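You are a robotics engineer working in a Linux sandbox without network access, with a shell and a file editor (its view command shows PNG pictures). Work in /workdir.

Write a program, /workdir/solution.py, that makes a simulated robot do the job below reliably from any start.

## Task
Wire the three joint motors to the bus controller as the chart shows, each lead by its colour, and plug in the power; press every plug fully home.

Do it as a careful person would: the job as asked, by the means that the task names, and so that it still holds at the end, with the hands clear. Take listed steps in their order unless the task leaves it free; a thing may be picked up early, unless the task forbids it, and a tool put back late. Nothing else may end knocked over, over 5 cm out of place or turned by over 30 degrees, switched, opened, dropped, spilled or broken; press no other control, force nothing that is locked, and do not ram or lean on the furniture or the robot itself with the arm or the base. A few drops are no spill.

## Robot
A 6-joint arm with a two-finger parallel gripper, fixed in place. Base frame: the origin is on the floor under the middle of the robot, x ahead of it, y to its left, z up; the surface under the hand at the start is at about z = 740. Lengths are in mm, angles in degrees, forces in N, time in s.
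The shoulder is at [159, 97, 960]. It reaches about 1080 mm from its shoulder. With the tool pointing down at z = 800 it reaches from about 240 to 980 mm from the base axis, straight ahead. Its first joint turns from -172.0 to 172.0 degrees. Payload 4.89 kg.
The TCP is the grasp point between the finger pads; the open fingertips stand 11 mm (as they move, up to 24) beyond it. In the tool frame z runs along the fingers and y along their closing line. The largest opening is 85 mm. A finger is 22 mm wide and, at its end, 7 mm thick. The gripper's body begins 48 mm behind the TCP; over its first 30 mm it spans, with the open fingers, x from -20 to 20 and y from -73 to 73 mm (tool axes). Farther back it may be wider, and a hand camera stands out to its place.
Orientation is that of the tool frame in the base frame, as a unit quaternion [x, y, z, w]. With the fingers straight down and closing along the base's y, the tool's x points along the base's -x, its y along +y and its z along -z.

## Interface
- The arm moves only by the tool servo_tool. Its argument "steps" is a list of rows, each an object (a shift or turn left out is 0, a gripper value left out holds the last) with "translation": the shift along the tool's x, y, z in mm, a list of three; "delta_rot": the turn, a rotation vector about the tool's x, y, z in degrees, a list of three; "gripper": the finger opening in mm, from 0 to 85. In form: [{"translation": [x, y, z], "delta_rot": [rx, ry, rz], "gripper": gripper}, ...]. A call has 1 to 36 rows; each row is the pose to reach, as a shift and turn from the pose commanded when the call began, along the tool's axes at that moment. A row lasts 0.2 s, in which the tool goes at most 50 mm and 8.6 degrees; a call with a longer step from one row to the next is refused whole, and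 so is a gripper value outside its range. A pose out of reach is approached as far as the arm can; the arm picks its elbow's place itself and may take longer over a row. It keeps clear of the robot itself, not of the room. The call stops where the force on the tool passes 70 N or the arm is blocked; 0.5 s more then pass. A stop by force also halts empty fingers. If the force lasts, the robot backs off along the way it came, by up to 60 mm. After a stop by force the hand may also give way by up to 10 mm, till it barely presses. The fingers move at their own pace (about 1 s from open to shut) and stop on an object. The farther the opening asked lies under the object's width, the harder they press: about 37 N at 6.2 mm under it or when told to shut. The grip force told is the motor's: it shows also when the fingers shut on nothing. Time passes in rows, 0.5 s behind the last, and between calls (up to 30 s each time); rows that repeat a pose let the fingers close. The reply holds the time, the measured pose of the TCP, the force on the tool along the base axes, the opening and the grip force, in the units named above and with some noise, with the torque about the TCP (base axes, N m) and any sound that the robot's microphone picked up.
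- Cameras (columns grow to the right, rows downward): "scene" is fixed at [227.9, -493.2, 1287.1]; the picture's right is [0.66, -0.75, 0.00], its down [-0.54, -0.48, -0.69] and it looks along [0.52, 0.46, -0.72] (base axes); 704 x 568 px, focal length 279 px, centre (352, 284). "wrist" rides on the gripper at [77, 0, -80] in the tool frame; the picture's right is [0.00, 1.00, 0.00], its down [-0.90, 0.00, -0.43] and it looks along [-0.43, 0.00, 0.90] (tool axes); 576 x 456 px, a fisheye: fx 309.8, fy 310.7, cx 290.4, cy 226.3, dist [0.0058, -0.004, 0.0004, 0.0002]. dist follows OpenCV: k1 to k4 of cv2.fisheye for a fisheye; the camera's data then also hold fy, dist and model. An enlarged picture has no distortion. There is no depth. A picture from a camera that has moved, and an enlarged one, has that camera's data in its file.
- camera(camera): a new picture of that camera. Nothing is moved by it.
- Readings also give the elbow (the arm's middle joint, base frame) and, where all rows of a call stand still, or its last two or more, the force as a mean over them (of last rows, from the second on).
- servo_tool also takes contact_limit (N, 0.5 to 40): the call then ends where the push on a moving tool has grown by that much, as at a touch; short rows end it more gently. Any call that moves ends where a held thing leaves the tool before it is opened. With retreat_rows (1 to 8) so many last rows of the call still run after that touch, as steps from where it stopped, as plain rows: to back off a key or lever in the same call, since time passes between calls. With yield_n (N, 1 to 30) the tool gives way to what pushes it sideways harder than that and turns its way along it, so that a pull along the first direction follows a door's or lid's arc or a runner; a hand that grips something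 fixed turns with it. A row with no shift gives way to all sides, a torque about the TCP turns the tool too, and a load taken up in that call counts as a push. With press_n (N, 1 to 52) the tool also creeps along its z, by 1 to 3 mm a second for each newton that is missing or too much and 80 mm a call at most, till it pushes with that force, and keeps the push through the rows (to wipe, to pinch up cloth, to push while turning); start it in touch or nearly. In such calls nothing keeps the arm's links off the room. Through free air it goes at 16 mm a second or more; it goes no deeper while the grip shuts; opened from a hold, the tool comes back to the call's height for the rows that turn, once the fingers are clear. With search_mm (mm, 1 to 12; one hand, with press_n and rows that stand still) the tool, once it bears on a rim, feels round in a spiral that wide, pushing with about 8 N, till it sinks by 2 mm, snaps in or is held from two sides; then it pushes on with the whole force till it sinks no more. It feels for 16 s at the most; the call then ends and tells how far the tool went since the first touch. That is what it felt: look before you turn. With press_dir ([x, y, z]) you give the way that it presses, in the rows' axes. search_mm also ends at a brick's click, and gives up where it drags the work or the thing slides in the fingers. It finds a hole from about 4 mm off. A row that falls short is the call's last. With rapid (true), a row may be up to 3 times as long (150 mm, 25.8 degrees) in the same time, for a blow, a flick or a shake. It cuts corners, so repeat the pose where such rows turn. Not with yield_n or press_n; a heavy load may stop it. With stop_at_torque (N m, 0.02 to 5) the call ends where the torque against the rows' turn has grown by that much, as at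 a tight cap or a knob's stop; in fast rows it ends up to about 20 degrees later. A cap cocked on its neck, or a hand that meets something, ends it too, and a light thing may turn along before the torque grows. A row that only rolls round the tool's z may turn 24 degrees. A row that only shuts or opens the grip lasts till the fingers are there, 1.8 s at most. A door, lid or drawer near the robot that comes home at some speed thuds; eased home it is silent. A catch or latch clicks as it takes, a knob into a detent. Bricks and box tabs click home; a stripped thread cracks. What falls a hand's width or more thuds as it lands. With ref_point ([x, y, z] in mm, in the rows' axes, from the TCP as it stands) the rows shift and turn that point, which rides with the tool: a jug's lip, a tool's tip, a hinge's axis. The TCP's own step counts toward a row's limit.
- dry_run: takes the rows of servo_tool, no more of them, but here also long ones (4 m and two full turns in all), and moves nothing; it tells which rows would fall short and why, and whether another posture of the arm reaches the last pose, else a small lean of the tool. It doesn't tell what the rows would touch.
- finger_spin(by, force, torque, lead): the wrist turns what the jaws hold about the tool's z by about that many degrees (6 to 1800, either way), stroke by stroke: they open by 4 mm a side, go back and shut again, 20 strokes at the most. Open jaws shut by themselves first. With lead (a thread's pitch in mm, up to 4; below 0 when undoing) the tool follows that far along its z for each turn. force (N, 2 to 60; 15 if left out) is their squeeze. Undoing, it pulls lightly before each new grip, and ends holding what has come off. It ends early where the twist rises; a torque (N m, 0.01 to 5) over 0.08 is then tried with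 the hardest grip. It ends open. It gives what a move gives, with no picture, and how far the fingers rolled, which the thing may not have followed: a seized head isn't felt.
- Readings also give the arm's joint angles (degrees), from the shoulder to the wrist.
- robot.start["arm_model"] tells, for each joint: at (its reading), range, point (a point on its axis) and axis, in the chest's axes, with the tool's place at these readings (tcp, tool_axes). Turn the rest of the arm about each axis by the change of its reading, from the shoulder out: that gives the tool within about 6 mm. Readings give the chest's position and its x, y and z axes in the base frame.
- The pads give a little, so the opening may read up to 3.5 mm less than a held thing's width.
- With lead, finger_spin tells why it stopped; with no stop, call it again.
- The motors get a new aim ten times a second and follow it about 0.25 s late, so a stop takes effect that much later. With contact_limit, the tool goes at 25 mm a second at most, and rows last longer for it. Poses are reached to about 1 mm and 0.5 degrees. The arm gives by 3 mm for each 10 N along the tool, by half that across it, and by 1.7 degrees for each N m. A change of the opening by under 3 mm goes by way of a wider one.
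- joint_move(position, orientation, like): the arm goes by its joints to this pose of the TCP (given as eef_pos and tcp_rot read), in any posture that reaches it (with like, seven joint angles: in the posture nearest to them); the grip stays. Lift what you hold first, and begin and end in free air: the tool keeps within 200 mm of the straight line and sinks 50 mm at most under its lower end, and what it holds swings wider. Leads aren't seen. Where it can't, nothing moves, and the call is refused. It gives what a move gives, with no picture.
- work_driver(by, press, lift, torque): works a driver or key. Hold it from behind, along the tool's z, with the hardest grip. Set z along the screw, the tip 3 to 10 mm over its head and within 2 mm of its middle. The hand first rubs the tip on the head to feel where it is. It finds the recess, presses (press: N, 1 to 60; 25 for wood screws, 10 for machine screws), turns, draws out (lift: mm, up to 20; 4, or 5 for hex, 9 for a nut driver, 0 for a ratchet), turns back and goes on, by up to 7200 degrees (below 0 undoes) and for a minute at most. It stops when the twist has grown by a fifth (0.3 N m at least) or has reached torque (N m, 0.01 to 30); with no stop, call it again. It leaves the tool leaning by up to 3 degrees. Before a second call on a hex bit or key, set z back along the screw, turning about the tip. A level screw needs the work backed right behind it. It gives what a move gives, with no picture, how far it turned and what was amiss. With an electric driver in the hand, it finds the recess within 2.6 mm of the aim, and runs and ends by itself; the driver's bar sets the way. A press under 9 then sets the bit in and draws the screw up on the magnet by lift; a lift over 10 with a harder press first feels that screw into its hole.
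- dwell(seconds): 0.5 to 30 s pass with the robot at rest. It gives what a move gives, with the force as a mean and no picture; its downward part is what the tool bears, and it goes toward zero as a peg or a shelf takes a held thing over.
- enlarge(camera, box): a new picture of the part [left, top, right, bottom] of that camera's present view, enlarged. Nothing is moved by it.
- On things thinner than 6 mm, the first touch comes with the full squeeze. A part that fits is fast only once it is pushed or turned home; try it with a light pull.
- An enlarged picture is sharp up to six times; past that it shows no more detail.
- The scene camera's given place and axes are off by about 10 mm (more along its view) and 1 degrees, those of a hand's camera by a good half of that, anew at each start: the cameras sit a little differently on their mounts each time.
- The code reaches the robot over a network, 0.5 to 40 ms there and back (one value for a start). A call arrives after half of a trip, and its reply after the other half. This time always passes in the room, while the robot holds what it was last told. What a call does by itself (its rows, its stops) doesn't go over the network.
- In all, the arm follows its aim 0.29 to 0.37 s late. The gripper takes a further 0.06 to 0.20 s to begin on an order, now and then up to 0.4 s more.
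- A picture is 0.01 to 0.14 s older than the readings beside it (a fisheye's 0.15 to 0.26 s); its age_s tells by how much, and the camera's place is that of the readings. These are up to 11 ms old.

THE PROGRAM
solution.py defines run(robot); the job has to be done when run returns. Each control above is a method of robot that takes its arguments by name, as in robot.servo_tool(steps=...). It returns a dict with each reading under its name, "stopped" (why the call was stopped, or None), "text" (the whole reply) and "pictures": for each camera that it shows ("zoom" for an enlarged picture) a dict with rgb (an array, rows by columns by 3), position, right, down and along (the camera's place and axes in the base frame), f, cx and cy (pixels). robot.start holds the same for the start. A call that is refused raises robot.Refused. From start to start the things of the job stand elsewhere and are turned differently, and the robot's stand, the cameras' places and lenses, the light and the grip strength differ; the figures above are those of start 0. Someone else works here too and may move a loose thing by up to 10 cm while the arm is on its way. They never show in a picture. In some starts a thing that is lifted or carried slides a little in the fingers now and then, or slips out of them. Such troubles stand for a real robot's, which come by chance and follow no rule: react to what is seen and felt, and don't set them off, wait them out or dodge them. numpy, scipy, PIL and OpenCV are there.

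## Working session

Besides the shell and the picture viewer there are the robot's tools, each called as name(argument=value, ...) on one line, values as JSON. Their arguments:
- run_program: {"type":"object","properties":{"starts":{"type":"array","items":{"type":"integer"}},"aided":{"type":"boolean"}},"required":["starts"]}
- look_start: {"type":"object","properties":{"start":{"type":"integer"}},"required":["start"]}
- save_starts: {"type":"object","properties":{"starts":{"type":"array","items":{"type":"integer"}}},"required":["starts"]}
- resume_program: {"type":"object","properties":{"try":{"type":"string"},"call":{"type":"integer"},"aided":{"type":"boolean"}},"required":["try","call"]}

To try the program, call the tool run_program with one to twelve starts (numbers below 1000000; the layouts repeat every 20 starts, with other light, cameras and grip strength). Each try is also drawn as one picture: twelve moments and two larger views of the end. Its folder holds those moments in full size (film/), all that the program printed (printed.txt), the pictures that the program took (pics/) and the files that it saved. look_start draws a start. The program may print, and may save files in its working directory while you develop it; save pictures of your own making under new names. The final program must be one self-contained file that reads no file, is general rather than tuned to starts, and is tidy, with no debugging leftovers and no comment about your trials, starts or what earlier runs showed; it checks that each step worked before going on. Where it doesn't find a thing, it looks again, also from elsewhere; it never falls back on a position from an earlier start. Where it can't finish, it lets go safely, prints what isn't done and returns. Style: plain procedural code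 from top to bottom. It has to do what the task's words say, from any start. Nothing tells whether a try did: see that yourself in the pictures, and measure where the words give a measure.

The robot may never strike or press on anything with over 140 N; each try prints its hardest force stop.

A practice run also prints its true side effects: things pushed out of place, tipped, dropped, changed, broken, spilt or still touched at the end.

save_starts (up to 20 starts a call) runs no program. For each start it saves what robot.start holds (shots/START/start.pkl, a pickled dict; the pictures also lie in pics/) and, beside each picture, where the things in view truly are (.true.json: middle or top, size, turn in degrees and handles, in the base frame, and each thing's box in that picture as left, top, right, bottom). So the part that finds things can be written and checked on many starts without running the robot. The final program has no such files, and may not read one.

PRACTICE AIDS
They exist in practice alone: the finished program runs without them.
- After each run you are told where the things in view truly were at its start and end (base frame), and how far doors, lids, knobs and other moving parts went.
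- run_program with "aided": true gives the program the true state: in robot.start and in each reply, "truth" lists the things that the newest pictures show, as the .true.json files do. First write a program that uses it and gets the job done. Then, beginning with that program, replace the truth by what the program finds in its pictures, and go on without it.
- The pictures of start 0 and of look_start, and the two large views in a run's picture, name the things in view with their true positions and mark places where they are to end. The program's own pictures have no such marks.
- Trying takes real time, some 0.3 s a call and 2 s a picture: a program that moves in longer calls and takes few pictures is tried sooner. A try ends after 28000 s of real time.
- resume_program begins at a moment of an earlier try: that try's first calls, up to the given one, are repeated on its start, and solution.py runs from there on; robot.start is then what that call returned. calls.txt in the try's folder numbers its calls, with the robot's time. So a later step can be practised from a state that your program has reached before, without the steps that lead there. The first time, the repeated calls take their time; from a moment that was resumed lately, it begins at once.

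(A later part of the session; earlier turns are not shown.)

```bash
cd /workdir && cat src/10_base.py src/20_survey.py
```

```text
"""Wire the joint motors to the bus controller as the chart shows, then plug in the power.

Lengths are in mm, angles in degrees, forces in N. The frame of a plug or a socket has
x along the way it goes in, y to the left and z up.
"""
from collections import Counter
from itertools import permutations
from types import SimpleNamespace

import cv2
import numpy as np
from scipy.ndimage import map_coordinates
from scipy.optimize import least_squares
from scipy.spatial.transform import Rotation

UP = np.array([0.0, 0.0, 1.0])
TABLE_GUESS = 740.0
BOX_HEIGHT = 57.0
SOCKET_HEIGHT = 42.0
SOCKET_COUNT = 8
BODY_LENGTH, BODY_WIDTH, BODY_HEIGHT, BODY_ROUND = 28.0, 15.0, 13.0, 1.3
BOOT = [4.2, 2.65, 11.0]
NOSE_LENGTH, BARREL_LENGTH = 13.0, 10.0
NOSE = [5.9, 3.8, 1.7]
BARREL = [2.5, 1.8, 1.2]
FINGER_WIDTH = 22.0
FINGER_REACH = 24.0
LEAD_COLOURS = ("orange", "yellow", "green")
PLAN_STEP = 2.0
CABLE_LENGTH = 262.0
CARRY_HEIGHT = 64.0
CLEAR_HEIGHT = 115.0


class GiveUp(Exception):
    """The job cannot go on."""


# ---------------------------------------------------------------- geometry

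def unit(v):
    return np.asarray(v, float) / np.linalg.norm(v)


def turn(vector_deg):
    return Rotation.from_rotvec(vector_deg, degrees=True).as_matrix()


def turn_of(matrix):
    return Rotation.from_matrix(matrix).as_rotvec(degrees=True)


def level_frame(heading):
    return turn([0, 0, heading])


def heading_of(v):
    return float(np.degrees(np.arctan2(v[1], v[0])))


def wrap(angle):
    return (angle + 180) % 360 - 180


def hand_frame(heading, pitch=0.0):
    """Fingers down and the camera behind them; a positive pitch swings the fingers ahead."""
    return level_frame(heading) @ turn([0, 180 - pitch, 0])


def project(cam, points):
    q = (np.asarray(points, float) - cam.p) @ cam.R
    r = np.hypot(q[..., 0], q[..., 1]) + 1e-9
    if cam.dist is None:
        scale = 1 / np.maximum(q[..., 2], 1e-3)
    else:
        angle = np.arctan2(r, q[..., 2])
        scale = angle * np.polyval([*cam.dist[::-1], 1], angle ** 2) / r
    return q[..., :2] * scale[..., None] * cam.f + cam.centre


def ray(cam, pixel):
    xy = (np.asarray(pixel, float) - cam.centre) / cam.f
    if cam.dist is None:
        return cam.R @ unit([*xy, 1])
    bent = angle = np.linalg.norm(xy) + 1e-9
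    for _ in range(4):
        angle = bent / np.polyval([*cam.dist[::-1], 1], angle ** 2)
    return cam.R @ [*(xy * np.sin(angle) / bent), np.cos(angle)]


def on_level(cam, pixel, z):
    d = ray(cam, pixel)
    return cam.p + d * (z - cam.p[2]) / min(d[2], -1e-3)


def plane_grid(middle, right, down, width, height, step):
    """Points of a flat patch, laid out as the pixels of a picture."""
    x = np.arange(-round(width / 2 / step), round(width / 2 / step) + 1) * step
    y = np.arange(-round(height / 2 / step), round(height / 2 / step) + 1) * step
    return middle + x[None, :, None] * right + y[:, None, None] * down


def resample(cam, image, grid):
    uv = np.vstack([project(cam, band).astype(np.float32) for band in np.array_split(grid, 8)])
    return cv2.remap(image, uv, None, cv2.INTER_LINEAR)


def disc(diameter):
    return cv2.getStructuringElement(cv2.MORPH_ELLIPSE, (int(diameter) | 1,) * 2)


def blobs(mask, least):
    """The connected parts of a mask that have at least so many pixels, largest first."""
    n, labels, stats, _ = cv2.connectedComponentsWithStats(mask.astype(np.uint8))
    order = sorted(range(1, n), key=lambda k: -stats[k, cv2.CC_STAT_AREA])
    return [labels == k for k in order if stats[k, cv2.CC_STAT_AREA] >= least]


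# ---------------------------------------------------------------- arm and hand camera

def begin(robot):
    job = SimpleNamespace(
        robot=robot, table=TABLE_GUESS, mount_error=np.zeros(6), grip_offset=0.0, roll_way=1, wiring={}, shades={},
        seated={}, pressed=set(), confirmed=set(), failed_grips=[], moved_aside=Counter(), unseen=Counter(),
        misses=Counter(), tows=Counter())
    note_reply(job, robot.start)
    job.aim_p, job.aim_R = job.p, job.R
    job.wrist = as_camera(robot.start["pictures"]["wrist"])
    job.mount_p, job.mount_R = job.R.T @ (job.wrist.p - job.p), job.R.T @ job.wrist.R
    return job


def note_reply(job, reply):
    job.reply = reply
    job.p = np.array(reply["eef_pos"], float)
    job.R = Rotation.from_quat(reply["tcp_rot"]).as_matrix()
    job.gap = reply["finger_gap"]
    job.force = np.array(reply.get("mean force", reply["wrist_force"]), float)


def aim_after_stop(job, poses):
    """After a touch the commanded pose stays on the way, level with the tool; else it is the tool's own."""
    way = poses[-1][0] - job.aim_p
    if "commanded pose now lies" in job.reply["text"] and np.linalg.norm(way) > 0.1:
        return job.aim_p + unit(way) * ((job.p - job.aim_p) @ unit(way)), poses[-1][1]
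    return job.p, job.R


def send(job, poses, gap=None, **options):
    """Run a list of base-frame poses as rows. Returns False if the arm was stopped or fell short."""
    for first in range(0, len(poses), 36):
        part = poses[first:first + 36]
        rows = [{"translation": (job.aim_R.T @ (p - job.aim_p)).tolist(),
                 "delta_rot": turn_of(job.aim_R.T @ R).tolist()} for p, R in part]
        if gap is not None:
            rows[0]["gripper"] = float(gap)
        note_reply(job, job.robot.servo_tool(steps=rows, **options))
        if job.reply["stopped"] or "out of reach" in job.reply["text"] or np.linalg.norm(job.p - part[-1][0]) > 15:
            job.aim_p, job.aim_R = aim_after_stop(job, part)
            return False
        job.aim_p, job.aim_R = part[-1]
    return True


def move(job, p, R=None, via=(), gap=None, pace=45.0, rest=0, **options):
    """Go to a pose in straight, eased legs; pace is the longest row, rest a number of still rows."""
    R = job.aim_R if R is None else R
    poses, p0, R0 = [], job.aim_p, job.aim_R
    for p1, R1 in [*via, (np.asarray(p, float), R)]:
        spin = turn_of(R0.T @ R1)
        n = int(np.ceil(1.5 * max(np.linalg.norm(p1 - p0) / pace, np.linalg.norm(spin) / 8.4, 0.1)))
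        for t in np.arange(1, n + 1) / n:
            t = t * t * (3 - 2 * t)
            poses.append((p0 + (p1 - p0) * t, R0 @ turn(spin * t)))
        p0, R0 = p1, R1
    return send(job, poses + poses[-1:] * rest, gap, **options)


def creep(job, p, R, steps):
    """Go the last bit in short steps, learning on the way how far the arm stands from its aim."""
    start = job.aim_p
    for k in range(1, steps + 1):
        if not move(job, start + (p - start) * k / steps, R, pace=4, contact_limit=6):
            return False
        job.aim_p = job.aim_p + 0.4 * (job.p - job.aim_p)
        job.aim_R = job.aim_R @ turn(0.4 * turn_of(job.aim_R.T @ job.R))
    return True


def set_fingers(job, gap):
    send(job, [(job.aim_p, job.aim_R)], gap)


def as_camera(picture):
    fisheye = picture.get("model") == "fisheye"
    return SimpleNamespace(
        rgb=np.ascontiguousarray(picture["rgb"]), p=np.array(picture["position"], float),
        R=np.column_stack([picture["right"], picture["down"], picture["along"]]),
        f=np.array([picture["f"], picture["fy"] if fisheye else picture["f"]]),
        centre=np.array([picture["cx"], picture["cy"]]) - 0.5,
        dist=np.array(picture["dist"]) if fisheye else None)


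def corrected(cam, error):
    return SimpleNamespace(**{**vars(cam), "p": cam.p + cam.R @ error[:3], "R": cam.R @ turn(error[3:])})


def hand_view(job, picture):
    cam = corrected(as_camera(picture), job.mount_error)
    cam.hand_p, cam.hand_R = job.p, job.R
    return cam


def look(job):
    return hand_view(job, job.robot.camera(camera="wrist")["pictures"]["wrist"])


def look_closely(job, point, radius):
    """An enlarged picture of what lies within the radius round a point."""
    wrist = SimpleNamespace(**{**vars(job.wrist), "p": job.p + job.R @ job.mount_p, "R": job.R @ job.mount_R})
    wrist = corrected(wrist, job.mount_error)
    half = radius * wrist.f[0] / np.linalg.norm(point - wrist.p)
    size = np.array(wrist.rgb.shape[1::-1])
    middle = np.clip(project(wrist, point), half, size - half)
    box = [int(v) for v in (*(middle - half), *(middle + half))]
    return hand_view(job, job.robot.enlarge(camera="wrist", box=box)["pictures"]["zoom"])


def camera_offset(job):
    return job.mount_p + job.mount_R @ job.mount_error[:3]


def place_camera(job, where, R, **options):
    move(job, where - R @ camera_offset(job), R, rest=3, **options)


# ---------------------------------------------------------------- the row of boxes and its sockets

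def blue_mask(rgb):
    """What is much bluer than the black gripper at the foot of the picture."""
    logs = np.log(cv2.GaussianBlur(rgb.astype(np.float32), (0, 0), 0.8) + 4)
    height, width = rgb.shape[:2]
    foot = logs[-height // 5:, width // 8:-width // 8].reshape(-1, 3)
    r, g, b = cv2.split(logs - np.median(foot[foot[:, 1] < np.percentile(foot[:, 1], 35)], axis=0))
    return cv2.morphologyEx(((b - r > 0.52) & (b - g > 0.28)).astype(np.uint8), cv2.MORPH_CLOSE, disc(7))


def spot_controller(job, cam):
    """Roughly where the blue box stands, or None."""
    for blob in blobs(blue_mask(cam.rgb), 25):
        pixel = np.argwhere(blob).mean(0)[::-1]
        where = on_level(cam, pixel, job.table + 0.7 * BOX_HEIGHT)
        area = blob.sum() * (np.linalg.norm(where - cam.p) / cam.f[0]) ** 2
        if 500 < area < 14000 and 250 < np.hypot(*where[:2]) < 1050:
            return where
    return None


def find_controller(job):
    where = spot_controller(job, job.wrist)
    home = job.aim_p
    for swing in (0, -35, 35, -70, 70, -105, 105):
        if where is not None:
            return where
        heading = float(np.clip(heading_of(home) + swing, -130, 130))
        move(job, level_frame(heading) @ [480, 0, job.table + 350], hand_frame(heading), gap=85, rest=2)
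        where = spot_controller(job, look(job))
    if where is None:
        raise GiveUp("the controller is not to be seen")
    return where


def measure_row(job, cam, near):
    """The middle of the controller's top and the heading of the row, from a view above it."""
    top = np.array([*near[:2], job.table + BOX_HEIGHT])
    grid = plane_grid(top, np.array([1, 0, 0]), np.array([0, 1, 0]), 220, 220, 0.5)
    parts = blobs(resample(cam, blue_mask(cam.rgb), grid), 4000)
    if not parts:
        return None
    top[:2], (width, depth), angle = cv2.minAreaRect(grid[parts[0]][:, :2].astype(np.float32))
    across = angle + 90 * (width > depth)
    return top, wrap(across + 180 * (abs(wrap(across - heading_of(top))) > 90))


def find_row(job):
    """Set the row's frame: its origin lies on the table under the middle of the controller's front."""
    where = find_controller(job)
    heading = heading_of(where)
    for back, height in ((50, 320), (20, 250)):
        ahead = level_frame(heading)[:, 0]
        place_camera(job, np.array([*where[:2], job.table + height]) - back * ahead, hand_frame(heading, -8), gap=85)
        found = measure_row(job, look(job), where)
        if found is None:
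            raise GiveUp("the controller cannot be measured")
        where, heading = found
    job.heading = heading
    job.ahead, job.left = level_frame(heading).T[:2]
    job.origin = np.array([*where[:2], job.table]) - 34 * job.ahead


def at(job, right, back, height):
    """The point so far to the right of the row's origin, in front of it and above the table."""
    return job.origin - right * job.left - back * job.ahead + height * UP


def rim_scores(cam, middle, left, width, height, is_round, step):
    """How much each point of an upright patch looks like the middle of a socket's bright rim."""
    x, y, _ = plane_grid(np.zeros(3), np.array([1, 0, 0]), np.array([0, 1, 0]), 20, 15, step).transpose(2, 0, 1)
    off = np.hypot(x, y) - 3.55 if is_round else np.maximum(abs(x) - 6.8, abs(y) - 4.9)
    rim = np.exp(-(off / 0.6) ** 2).astype(np.float32)
    grid = plane_grid(middle, -left, -UP, width + 20, height + 15, step)
    red = cv2.GaussianBlur(resample(cam, cam.rgb[..., 0].astype(np.float32), grid), (0, 0), 0.15 / step)
    ridges = np.sqrt(cv2.morphologyEx(red, cv2.MORPH_TOPHAT, disc(2.4 / step)) + 4)
    scores = cv2.matchTemplate(ridges, rim, cv2.TM_CCOEFF_NORMED)
    return scores, grid[rim.shape[0] // 2:, rim.shape[1] // 2:][:scores.shape[0], :scores.shape[1]]


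def match_rim(cam, guess, left, is_round, reach):
    """The pixel at the middle of the rim near the guess, or None."""
    sight = unit(guess - cam.p)
    scores, grid = max((rim_scores(cam, guess + depth * sight, left, 2 * reach, 2 * reach, is_round, 0.2)
                        for depth in ((-8, 0, 8) if reach > 5 else (0,))), key=lambda tried: tried[0].max())
    y, x = np.unravel_index(scores.argmax(), scores.shape)
    if scores[y, x] < 0.72 or not (0 < y < scores.shape[0] - 1 and 0 < x < scores.shape[1] - 1):
        return None
    dx, dy = (0.5 * (a - c) / (a - 2 * b + c) for a, b, c in (scores[y, x - 1:x + 2], scores[y - 1:y + 2, x]))
    return project(cam, grid[y, x] - 0.2 * (dx * left + dy * UP))


def first_sockets(job, views):
    """Rough places of the sockets from left to right: the round one, then the square ones."""
    def rims_on_plane(back):
        found = []
        for cam in views:
            middle = at(job, (job.origin - cam.p) @ job.left, back, SOCKET_HEIGHT)
            scores, grid = rim_scores(cam, middle, job.left, 190, 34, False, 0.25)
            peaks = (scores == cv2.dilate(scores, np.ones((61, 61), np.uint8))) & (scores > 0.66)
            found += zip(scores[peaks], grid[peaks])
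        return found

    best = max((rims_on_plane(back) for back in range(-16, 17, 4)), key=lambda found: sum(s - 0.6 for s, _ in found))
    hits = sorted((p for _, p in best), key=lambda p: -p @ job.left)
    breaks = np.flatnonzero(np.diff([-p @ job.left for p in hits]) > 14) + 1
    if len(breaks) != SOCKET_COUNT - 2:
        return None
    squares = [group.mean(0) for group in np.split(np.array(hits), breaks)]
    return np.array([squares[0] + 42 * job.left, *squares])


def adjust(job, views, points):
    """Fit the sockets' places and the error of the camera's mount to all views at once."""
    error = np.zeros(6)
    for reach in (14, 5, 2):
        seen = []
        for i, view in enumerate(views):
            cam = corrected(view, error)
            for k, point in enumerate(points):
                if np.linalg.norm(point - cam.p) < 260 and unit(point - cam.p) @ job.ahead > 0.4:
                    pixel = match_rim(cam, point, job.left, k == 0, reach)
                    if pixel is not None:
                        seen.append((i, k, pixel))

        def misfit(x):
            cams, spots = [corrected(view, x[:6]) for view in views], x[6:].reshape(-1, 3)
            misses = [(project(cams[i], spots[k]) - pixel) * 0.4 for i, k, pixel in seen]
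            skew = np.cross(spots[0::2] - spots[1::2], unit(spots[0] - spots[-1]))
            return np.concatenate([*misses, skew.ravel(), x[:3] / 60, x[3:6] / 6, (spots - points).ravel() / 100])

        fit = least_squares(misfit, np.r_[error, points.ravel()], loss="soft_l1", f_scale=0.15)
        error, points = fit.x[:6], fit.x[6:].reshape(-1, 3)
    sightings = np.bincount([k for _, k, _ in seen], minlength=len(points))
    if len(seen) < 26 or sightings.min() < 2 or np.median(abs(fit.fun[:2 * len(seen)])) > 0.15:
        return None
    return error, points


def survey_sockets(job):
    """Find the sockets and calibrate the hand camera on them."""
    # Each view: where it aims along the row, its swing, the hand's pitch, the camera's range and height.
    square_on = [(right, 0, 35, 125, 95) for right in (0, 115, 215, 315)]
    slanted = [(315, 35, 30, 120, 105), (260, -35, 5, 100, 150), (165, 0, -10, 80, 165),
               (60, 35, 5, 100, 150), (0, -35, 30, 120, 105)]
    for shift in (0, 20, -20):
        views = []
        for right, swing, pitch, distance, height in square_on + slanted:
            back = level_frame(job.heading + swing)[:, 0] * distance
            place_camera(job, at(job, right + shift, 0, height) - back, hand_frame(job.heading + swing, pitch))
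            views.append(look(job))
        keep("survey", views)
        points = first_sockets(job, views[:len(square_on)])
        found = None if points is None else adjust(job, views, points)
        if found is not None:
            break
    else:
        raise GiveUp("the sockets cannot be made out")
    job.mount_error, points = found
    job.table = points[:, 2].mean() - SOCKET_HEIGHT
    job.heading = heading_of(points[0] - points[-1]) - 90
    job.ahead, job.left = level_frame(job.heading).T[:2]
    job.origin = np.array([*points[:2, :2].mean(0), job.table])
    job.sockets = points
    cam = corrected(views[len(square_on) + 2], job.mount_error)
    bare = plane_grid(at(job, 165, 70, 0), -job.left, -job.ahead, 240, 100, 2)
    job.wood = np.median(resample(cam, cam.rgb, bare).reshape(-1, 3), axis=0)
```

```bash
cd /workdir && cat src/30_plugs.py src/35_chart.py src/40_loose.py
```

```text
# ---------------------------------------------------------------- seeing plugs

def ramp(x, low, high):
    return np.clip((x - low) / (high - low), 0, 1)


def paints(job, cam):
    """How surely each pixel shows each lead's colour or bare metal, judged against the table top."""
    if not hasattr(cam, "paint"):
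        rgb = cv2.GaussianBlur(cam.rgb.astype(np.float32), (0, 0), 0.6 if cam.dist is not None else 1.0)
        r, g, b = cv2.split(np.log((rgb + 6) / (job.wood + 6)).astype(np.float32))
        red, blue, light = r - g, b - g, (r + g + b) / 3
        plain = ramp(blue, -0.15, -0.03) * ramp(-blue, -0.7, -0.55)
        cam.paint = {
            "orange": ramp(red, 0.16, 0.3) * ramp(-blue, 0.02, 0.16) * ramp(r, -0.75, -0.45),
            "yellow": ramp(-blue - 1.3 * abs(red), 0.1, 0.28) * ramp(g, -0.75, -0.45),
            "green": ramp(-red - 0.3 * abs(blue), 0.12, 0.35) * ramp(-blue, -0.1, 0.05),
            "black": ramp(blue - red - 0.25 * light, 0.2, 0.42) * ramp(-light, 0.35, 0.6) * plain,
            "metal": ramp(blue - red, 0.1, 0.26) * ramp(light, -0.95, -0.65) * plain}
    return cam.paint


def ring(x, radius):
    angles = np.arange(16) * np.pi / 8
    return np.column_stack([np.full(16, x), radius * np.cos(angles), radius * np.sin(angles)])


def block(low, high):
    return np.array([[x, y, z] for x in (low[0], high[0]) for y in (low[1], high[1]) for z in (low[2], high[2])], float)


def nose_length(colour):
    return BARREL_LENGTH if colour == "black" else NOSE_LENGTH


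def plug_parts(colour):
    """Corner points of the plug's convex parts (body, boot and nose), about the middle of its body."""
    half = np.array([BODY_LENGTH, BODY_WIDTH, BODY_HEIGHT]) / 2
    outward = np.array([unit(v) for v in np.ndindex(2, 2, 2) if any(v)])
    body = (block(-np.ones(3), np.ones(3))[:, None] * (half - BODY_ROUND + BODY_ROUND * outward)).reshape(-1, 3)
    boot = np.vstack([ring(-half[0], BOOT[0]), ring(-half[0] - BOOT[2], BOOT[1])])
    tip = half[0] + nose_length(colour)
    if colour == "black":
        nose = np.vstack([ring(half[0], BARREL[0]), ring(tip - BARREL[1], BARREL[0]), ring(tip, BARREL[2])])
    else:
        w, h, c = NOSE
        nose = np.vstack([block([half[0], -w, -h], [tip - c, w, h]), block([tip, c - w, c - h], [tip, w - c, h - c])])
    return body, boot, nose


def inside(hull, pixels, margin):
    return np.array([cv2.pointPolygonTest(hull, (float(u), float(v)), True) > -margin for u, v in pixels], bool)


def outline(cam, plug):
    """Points on the plug's outline (in its own frame), their normals in the picture, and which are metal."""
    parts = plug_parts(plug.colour)
    pixels = [project(cam, plug.p + part @ plug.R.T).astype(np.float32) for part in parts]
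    orders = [cv2.convexHull(uv, returnPoints=False)[:, 0] for uv in pixels]
    per_mm = cam.f[0] / np.linalg.norm(plug.p - cam.p)
    points, normals, metal = [], [], []
    for k, hidden_by in enumerate((1, 0, 0)):
        corner, uv = parts[k][orders[k]], pixels[k][orders[k]]
        corner, uv = np.vstack([corner, corner[:1]]), np.vstack([uv, uv[:1]])
        sides = np.diff(uv, axis=0)
        run = np.r_[0, np.cumsum(np.linalg.norm(sides, axis=1))]
        spots = np.arange(0.5 * per_mm, run[-1], 0.9 * per_mm)
        side = np.searchsorted(run, spots, side="right") - 1
        local = np.column_stack([np.interp(spots, run, corner[:, axis]) for axis in range(3)])
        normal = sides[side][:, ::-1] * [1, -1] / np.diff(run)[side, None]
        shown = ~inside(pixels[hidden_by][orders[hidden_by]], project(cam, plug.p + local @ plug.R.T), 0.8 * per_mm)
        if k == 1:
            shown &= local[:, 0] > local[:, 0].min() + 1.5
        points.append(local[shown])
        normals.append(normal[shown])
        metal.append(np.full(shown.sum(), k == 2))
    return np.vstack(points), np.vstack(normals), np.concatenate(metal), per_mm


def find_edges(job, cam, plug, reach):
    """For each outline point, the nearest edge of the right paint along its normal."""
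    points, normals, metal, per_mm = outline(cam, plug)
    if plug.held:
        clear = between_fingers(job, cam, plug.p + points @ plug.R.T, abs(points[:, 1]) > BODY_WIDTH / 2 - 1.2)
        points, normals, metal = points[clear], normals[clear], metal[clear]
    start = project(cam, plug.p + points @ plug.R.T)
    step, lag = 0.1, 6
    offsets = np.arange(-round(reach / step) - lag, round(reach / step) + lag + 1) * step
    uv = (start[:, None] + normals[:, None] * offsets[None, :, None] * per_mm).astype(np.float32)

    def along(image):
        return cv2.remap(image, uv[..., 0], uv[..., 1], cv2.INTER_LINEAR, borderMode=cv2.BORDER_REPLICATE)

    paint = paints(job, cam)
    own = np.where(metal[:, None], along(paint["metal"]), along(paint[plug.colour]))
    drop = np.maximum(own[:, :-2 * lag] - own[:, 2 * lag:], 0)
    colours = along(np.sqrt(cam.rgb.astype(np.float32)))
    sharp = np.linalg.norm(colours[:, lag + 2:2 - lag] - colours[:, lag - 2:-2 - lag], axis=2)
    score = sharp * drop * (1 - 0.3 * (offsets[lag:-lag] / reach) ** 2)
    best = score.argmax(1)
    near = abs(np.arange(score.shape[1]) - best[:, None]) <= 3
    weight = near * (sharp * ramp(drop, 0, 0.3)) ** 3 + 1e-9
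    offset = (weight * offsets[lag:-lag]).sum(1) / weight.sum(1)
    rows = np.arange(len(best))
    sure = ramp(drop[rows, best], 0.2, 0.6) * ramp(sharp[rows, best], 0.4, 1.2)
    return SimpleNamespace(points=points, normals=normals, metal=metal, per_mm=per_mm, offset=offset, sure=sure,
                           pixels=start + normals * offset[:, None] * per_mm)


def between_fingers(job, cam, points, on_flank):
    """Which points the camera sees past the shut fingers and out of the pads' shadow."""
    eye, spots = (cam.p - job.p) @ job.R, (points - job.p) @ job.R
    share = np.clip((FINGER_WIDTH / 2 - spots[:, 0]) / (eye[0] - spots[:, 0]), 0, 1)
    crossing = spots + share[:, None] * (eye - spots)
    through_gap = abs(crossing[:, 1] - job.grip_offset) < job.gap / 2 - 0.2
    return (spots[:, 0] > FINGER_WIDTH / 2 + 1) | through_gap & ~on_flank


def shifted(plug, change):
    return SimpleNamespace(**{**vars(plug), "p": plug.p + plug.R @ change[:3], "R": plug.R @ turn(change[3:])})


def fit_plug(job, views, guess, spread, reaches=(4, 2.5, 1.2, 0.7, 0.7)):
    """Fit the plug's outline to the views; spread says how far each coordinate may stray from the guess."""
    change = np.zeros(6)
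    for reach in reaches:
        edges = [find_edges(job, cam, shifted(guess, change), reach) for cam in views]

        def misfit(x):
            plug = shifted(guess, x)
            misses = [((project(cam, plug.p + e.points @ plug.R.T) - e.pixels) * e.normals).sum(1) / e.per_mm * e.sure
                      for cam, e in zip(views, edges)]
            misses = np.concatenate(misses) / (0.2 * reach)
            return np.r_[0.2 * reach * np.sign(misses) * np.sqrt(np.log1p(misses ** 2)), x / spread]

        change = least_squares(misfit, change, max_nfev=15).x
    plug = shifted(guess, change)
    edges = [find_edges(job, cam, plug, 0.7) for cam in views]
    plug.support = float(np.concatenate([(e.sure * (abs(e.offset) < 0.4))[~e.metal] for e in edges]).mean())
    return plug


# ---------------------------------------------------------------- the chart

def box_mean(image, dx, dy, width, height):
    """At each pixel, the mean over a box whose middle lies dx, dy from it."""
    return np.roll(cv2.blur(image, (width, height)), (-dy, -dx), (0, 1))


def wire_ends(ink, dark):
    """The two pixels where a wire of this ink most surely leaves a black square downward."""
    beside = np.maximum(box_mean(ink, -13, 16, 3, 11), box_mean(ink, 13, 16, 3, 11))
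    score = box_mean(ink, 0, 12, 3, 21) * box_mean(dark * (1 - ink), 0, -5, 11, 5) * (1 - beside)
    ends = []
    for _ in range(2):
        _, best, _, (u, v) = cv2.minMaxLoc(score)
        if best > 0.25:
            ends.append((u, v))
        score[:, max(u - 25, 0):u + 25] = 0
    return ends


def wiring_in(job, cam):
    """Which two sockets each lead joins. The diagram's squares are the supply, then the sockets in their order."""
    sight = unit(at(job, 165, -300, 150) - cam.p)
    grid = plane_grid(cam.p + 400 * sight, -job.left, np.cross(job.left, sight), 900, 480, 0.6)
    rgb = resample(cam, cam.rgb, grid).astype(np.float32) + 4
    paper = cv2.dilate(cv2.blur(rgb, (5, 5)), np.ones((41, 41), np.uint8))
    r, g, b = cv2.split(np.log(rgb / paper))
    dark = ramp(-(r + g + b) / 3, 0.5, 0.95)
    inks = {"orange": ramp(r - g, 0.2, 0.36) * ramp(r, -0.9, -0.6),
            "yellow": ramp(g - b - 1.5 * abs(r - g), 0.05, 0.25) * ramp(g, -0.9, -0.6),
            "green": ramp(g - r, 0.12, 0.3)}
    ends = {colour: wire_ends(ink, dark) for colour, ink in inks.items()}
    points = np.array([end for pair in ends.values() for end in pair], float)
    if len(points) < 6:
        return None
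    x = np.arange(dark.shape[1])
    line = np.polyfit(*points.T, 1)
    on_line = map_coordinates(cv2.blur(dark + sum(inks.values()), (3, 3)), [np.polyval(line, x) - 5, x], order=1) > 0.5
    squares = np.sort([x[run[0]].mean() for run in blobs(on_line[None], 9) if run.sum() < 45])
    before = int(np.sum(squares < points[:, 0].min() - 12))
    if before < 2 or abs(np.polyval(line, points[:, 0]) - points[:, 1]).max() > 5:
        return None
    squares = squares[before - 2:]
    wiring = {colour: sorted(int(abs(squares - u).argmin()) - 1 for u, _ in pair) for colour, pair in ends.items()}
    used = {socket for pair in wiring.values() for socket in pair}
    in_squares = all(abs(squares - u).min() < 8 for u in points[:, 0])
    return wiring if in_squares and len(used) == 6 and max(used) < SOCKET_COUNT else None


def read_chart(job):
    """The wiring, as soon as two views of the chart agree on it."""
    readings = []
    for right, back, height in ((130, 70, 260), (200, 70, 260), (260, 110, 280), (70, 110, 280), (165, 150, 320),
                                (165, 30, 230)):
        place_camera(job, at(job, right, back, height), hand_frame(job.heading, 56))
        wiring = wiring_in(job, look(job))
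        dbg("chart", wiring)
        if wiring is not None and wiring in readings:
            return wiring
        readings.append(wiring)
    raise GiveUp("the chart cannot be read")

# ---------------------------------------------------------------- finding loose plugs

def plug_at(colour, p, R, held=False):
    return SimpleNamespace(colour=colour, p=np.asarray(p, float), R=R, held=held)


def home_pose(job, colour, socket):
    return plug_at(colour, job.sockets[socket] - BODY_LENGTH / 2 * job.ahead, level_frame(job.heading))


def in_row(job, points):
    """Points as (to the right, in front, above the table) of the row's origin."""
    return (np.asarray(points) - job.origin) @ np.column_stack([-job.left, -job.ahead, UP])


def free_sockets(job, colour):
    return [socket for socket in job.wiring[colour] if socket not in job.seated]


def wired(job):
    return [colour for colour in LEAD_COLOURS if not free_sockets(job, colour)]


def seated_solids(job):
    plugs = [home_pose(job, colour, socket) for socket, colour in job.seated.items()]
    return [plug.p + block([-20, -9.5, -8], [15, 9.5, 8.5]) @ plug.R.T for plug in plugs]


def open_view(job, cam, name, solids=()):
    """1 where a picture can show a paint: not on the open fingers or the solids, nor, if dull, on the boxes."""
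    fingers = [cam.hand_p + block([-14, side * 40, -30], [14, side * 75, 14]) @ cam.hand_R.T for side in (1, -1)]
    solids = [*solids, *fingers]
    if name in ("black", "metal"):
        solids += [np.array([at(job, *corner) for corner in block([right, -110, 0], [right + 20, 1, BOX_HEIGHT + 2])])
                   for right in range(-160, 380, 20)]
    mask = np.ones(cam.rgb.shape[:2], np.float32)
    for solid in solids:
        if ((solid - cam.p) @ cam.R[:, 2]).min() > 5:
            cv2.fillConvexPoly(mask, cv2.convexHull(project(cam, solid).clip(-9000, 9000).round().astype(np.int32)), 0)
    return mask


def plug_scores(own, metal):
    """For each point of a plan view, how well a plug fits there, and its best direction."""
    own = own * (cv2.dilate(cv2.erode(own, disc(32 / PLAN_STEP)), disc(50 / PLAN_STEP)) < 0.5)
    x, y = np.meshgrid(*[np.arange(-32, 33, PLAN_STEP, np.float32)] * 2)
    best, direction = np.full(own.shape, -9.0, np.float32), np.zeros(own.shape)
    for angle in range(0, 360, 15):
        c, s = np.cos(np.radians(angle)), np.sin(np.radians(angle))
        ahead, aside = x * c + y * s, abs(y * c - x * s)

        def zone(first, last, inner, outer):
            area = (ahead >= first) & (ahead <= last) & (aside >= inner) & (aside <= outer)
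            return (area / area.sum()).astype(np.float32)

        painted = (0.8 * zone(-13, 13, 0, 6.5) + 0.2 * zone(-30, -16, 0, 2) - 0.35 * zone(-13, 13, 11, 14)
                   - 0.3 * zone(18, 26, 0, 5) - 0.2 * zone(-28, -18, 6, 9))
        score = cv2.filter2D(own, -1, painted) + cv2.filter2D(metal, -1, 0.15 * zone(17, 24, 0, 4))
        direction[score > best] = angle
        best = np.maximum(best, score)
    return best, direction


def sightings_in(job, cam, colour, layers):
    """The likely plugs of one colour in a plan view; those right under the camera score a little better."""
    scores, direction = plug_scores(layers[colour], layers["metal"])
    peaks = (scores == cv2.dilate(scores, disc(25 / PLAN_STEP))) & (scores > 0.4)
    plugs = []
    for p, angle, score in zip(job.plan.grid[peaks], direction[peaks], scores[peaks]):
        plug = plug_at(colour, p - 1.5 * UP, level_frame(job.heading - 90 - angle))
        plug.score, plug.sight = score - np.linalg.norm((p - cam.p)[:2]) / 1500, unit(p - cam.p)
        plugs.append(plug)
    return plugs


def best_sightings(job, sightings, count):
    """So many of the best sightings that lie apart, from left to right."""
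    plugs = sorted(sightings, key=lambda plug: -plug.score)
    plugs = [a for k, a in enumerate(plugs) if all(np.linalg.norm(a.p - b.p) > 16 for b in plugs[:k])]
    return sorted(plugs[:count], key=lambda plug: -plug.p @ job.left)


def crossings(masks, top, under):
    """Where the top lead's mask cuts the other's in two. Next to the third lead the colours blend and tell nothing."""
    bridge, met = cv2.dilate(masks[top], disc(5)), np.zeros(masks[top].shape)
    for part in blobs(masks[under], 30)[:4]:
        grown = part.astype(np.uint8)
        for _ in range(6):
            grown = cv2.dilate(grown, disc(5)) & bridge
        met += grown
    third = sum(mask for colour, mask in masks.items() if colour not in (top, under))
    return (met > 1) & (cv2.dilate(cv2.erode(third, disc(3)), disc(31)) == 0)


def note_crossings(job, cam, middle):
    """Note for each lead which others lie over it, each with the crossing that is nearest to the row."""
    grid = plane_grid(middle, -job.left, -job.ahead, 340, 230, 1.0)
    masks = {colour: np.uint8(resample(cam, paints(job, cam)[colour], grid) > 0.35) for colour in LEAD_COLOURS}
    for top, under in permutations(LEAD_COLOURS, 2):
        points = grid[crossings(masks, top, under)]
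        if len(points):
            job.plan.over[under].setdefault(top, points[0])


def look_over(job, needed):
    """Map what lies on the table and find the loose plugs; look from more places while a needed one is missing."""
    grid = plane_grid(at(job, 200, 120, 8), -job.left, -job.ahead, 760, 268, PLAN_STEP)
    job.plan = SimpleNamespace(grid=grid, paint={}, over={colour: {} for colour in job.wiring})
    sightings = {colour: [] for colour in job.wiring}
    dbg("look", cams := [])
    stations = [(290, 170, 290, -6), (70, 170, 290, -6), (-30, 200, 230, 0), (180, 230, 200, 10), (430, 170, 260, -6)]
    for count, (right, back, height, pitch) in enumerate(stations):
        place_camera(job, at(job, right, back, height), hand_frame(job.heading, pitch), gap=85)
        cam = look(job)
        dbg("look", cams.append(cam))
        layers = {name: resample(cam, paint * open_view(job, cam, name, seated_solids(job)), grid)
                  for name, paint in paints(job, cam).items()}
        job.plan.paint = {name: np.maximum(layer, job.plan.paint.get(name, 0)) for name, layer in layers.items()}
        note_crossings(job, cam, at(job, right, 150, 8))
        loose = {}
        for colour in job.wiring:
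            if free_sockets(job, colour):
                sightings[colour] += sightings_in(job, cam, colour, layers)
            loose[colour] = best_sightings(job, sightings[colour], len(free_sockets(job, colour)))
        if count and all(sum(plug.score > 0.6 for plug in loose[c]) == len(free_sockets(job, c)) for c in needed):
            break
    dbg("over", {c: [(*in_row(job, q.p)[:2].round().astype(int).tolist(), round(wrap(heading_of(q.R[:, 0]) - job.heading)), round(float(q.score), 2)) for q in v] for c, v in loose.items() if v})
    keep("over", cams, loose)
    dbg("under", {c: {t: in_row(job, p)[:2].round().astype(int).tolist() for t, p in v.items()} for c, v in job.plan.over.items() if v})
    return loose


def close_views(job, point, radius):
    views = []
    for back, left, height in ((85, 85, 172), (0, 0, 195), (85, -85, 172)):
        place_camera(job, point - back * job.ahead + left * job.left + height * UP, hand_frame(job.heading), gap=85)
        views.append(look_closely(job, point, radius))
    return views


def best_fit(job, views, starts):
    """The best of the fits from several starting poses; None if the plug is not there."""
    best = None
    for start in starts:
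        plug = fit_plug(job, views, start, np.array([15, 15, 10, 50, 30, 60]), (6, 4, 2.5, 1.2, 0.7))
        if best is None or plug.support > best.support:
            best = plug
        if best.support > (0.6 if plug.colour == "black" else 0.85):
            break
    return best if best.support > 0.35 else None


def inspect(job, guess):
    """A loose plug's pose (it may lie raised, tilted or on its side) and the clutter round it."""
    views = close_views(job, guess.p - 15 * guess.R[:, 0], 78)
    starts = [plug_at(guess.colour, guess.p + guess.sight * rise / guess.sight[2],
                      guess.R @ turn([0, pitch, 0]) @ turn([roll, 0, 0]))
              for rise, pitch in ((0, 0), (8, 20), (8, -20), (16, 50), (28, 0), (28, 40)) for roll in (0, 90, 45, -45)]
    plug = best_fit(job, views, starts)
    keep("inspect", views, guess, plug)
    return plug, clutter(job, views, guess.p - 15 * guess.R[:, 0])


def clutter(job, views, around):
    """For each paint, the points of a plan grid where the views agree on it, raised to its height there."""
    plan = plane_grid(np.array([*around[:2], job.table]), -job.left, -job.ahead, 150, 150, PLAN_STEP)
    heights = np.arange(-9, 64, 1.5)
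    space = (plan + heights[:, None, None, None] * UP).reshape(-1, plan.shape[1], 3)
    maps = [project(cam, space).astype(np.float32) for cam in views]
    found = {}
    for name in (*job.wiring, "metal"):
        seen, possible = [], 1.0
        for cam, uv in zip(views, maps):
            blur, known = 0.7 * cam.f[0] / np.linalg.norm(around - cam.p), open_view(job, cam, name)
            paint = cv2.GaussianBlur(paints(job, cam)[name], (0, 0), blur) * known
            hidden = np.maximum(1 - known, 0.5 * np.minimum(sum(paints(job, cam)[c] for c in job.wiring), 1))
            seen.append(cv2.remap(paint, uv, None, cv2.INTER_LINEAR))
            allowed = cv2.remap(np.maximum(paint, hidden), uv, None, cv2.INTER_LINEAR, borderValue=1)
            possible = np.minimum(possible, allowed)
        filled = np.minimum(possible, np.median(seen, axis=0)).reshape(len(heights), *plan.shape[:2])
        height = np.tensordot(heights, filled ** 4, 1) / ((filled ** 4).sum(0) + 1e-9)
        there = (filled.max(0) > 0.4) & (height > -3)
        found[name] = plan[there] + np.maximum(height[there], 2)[:, None] * UP
    return found
```

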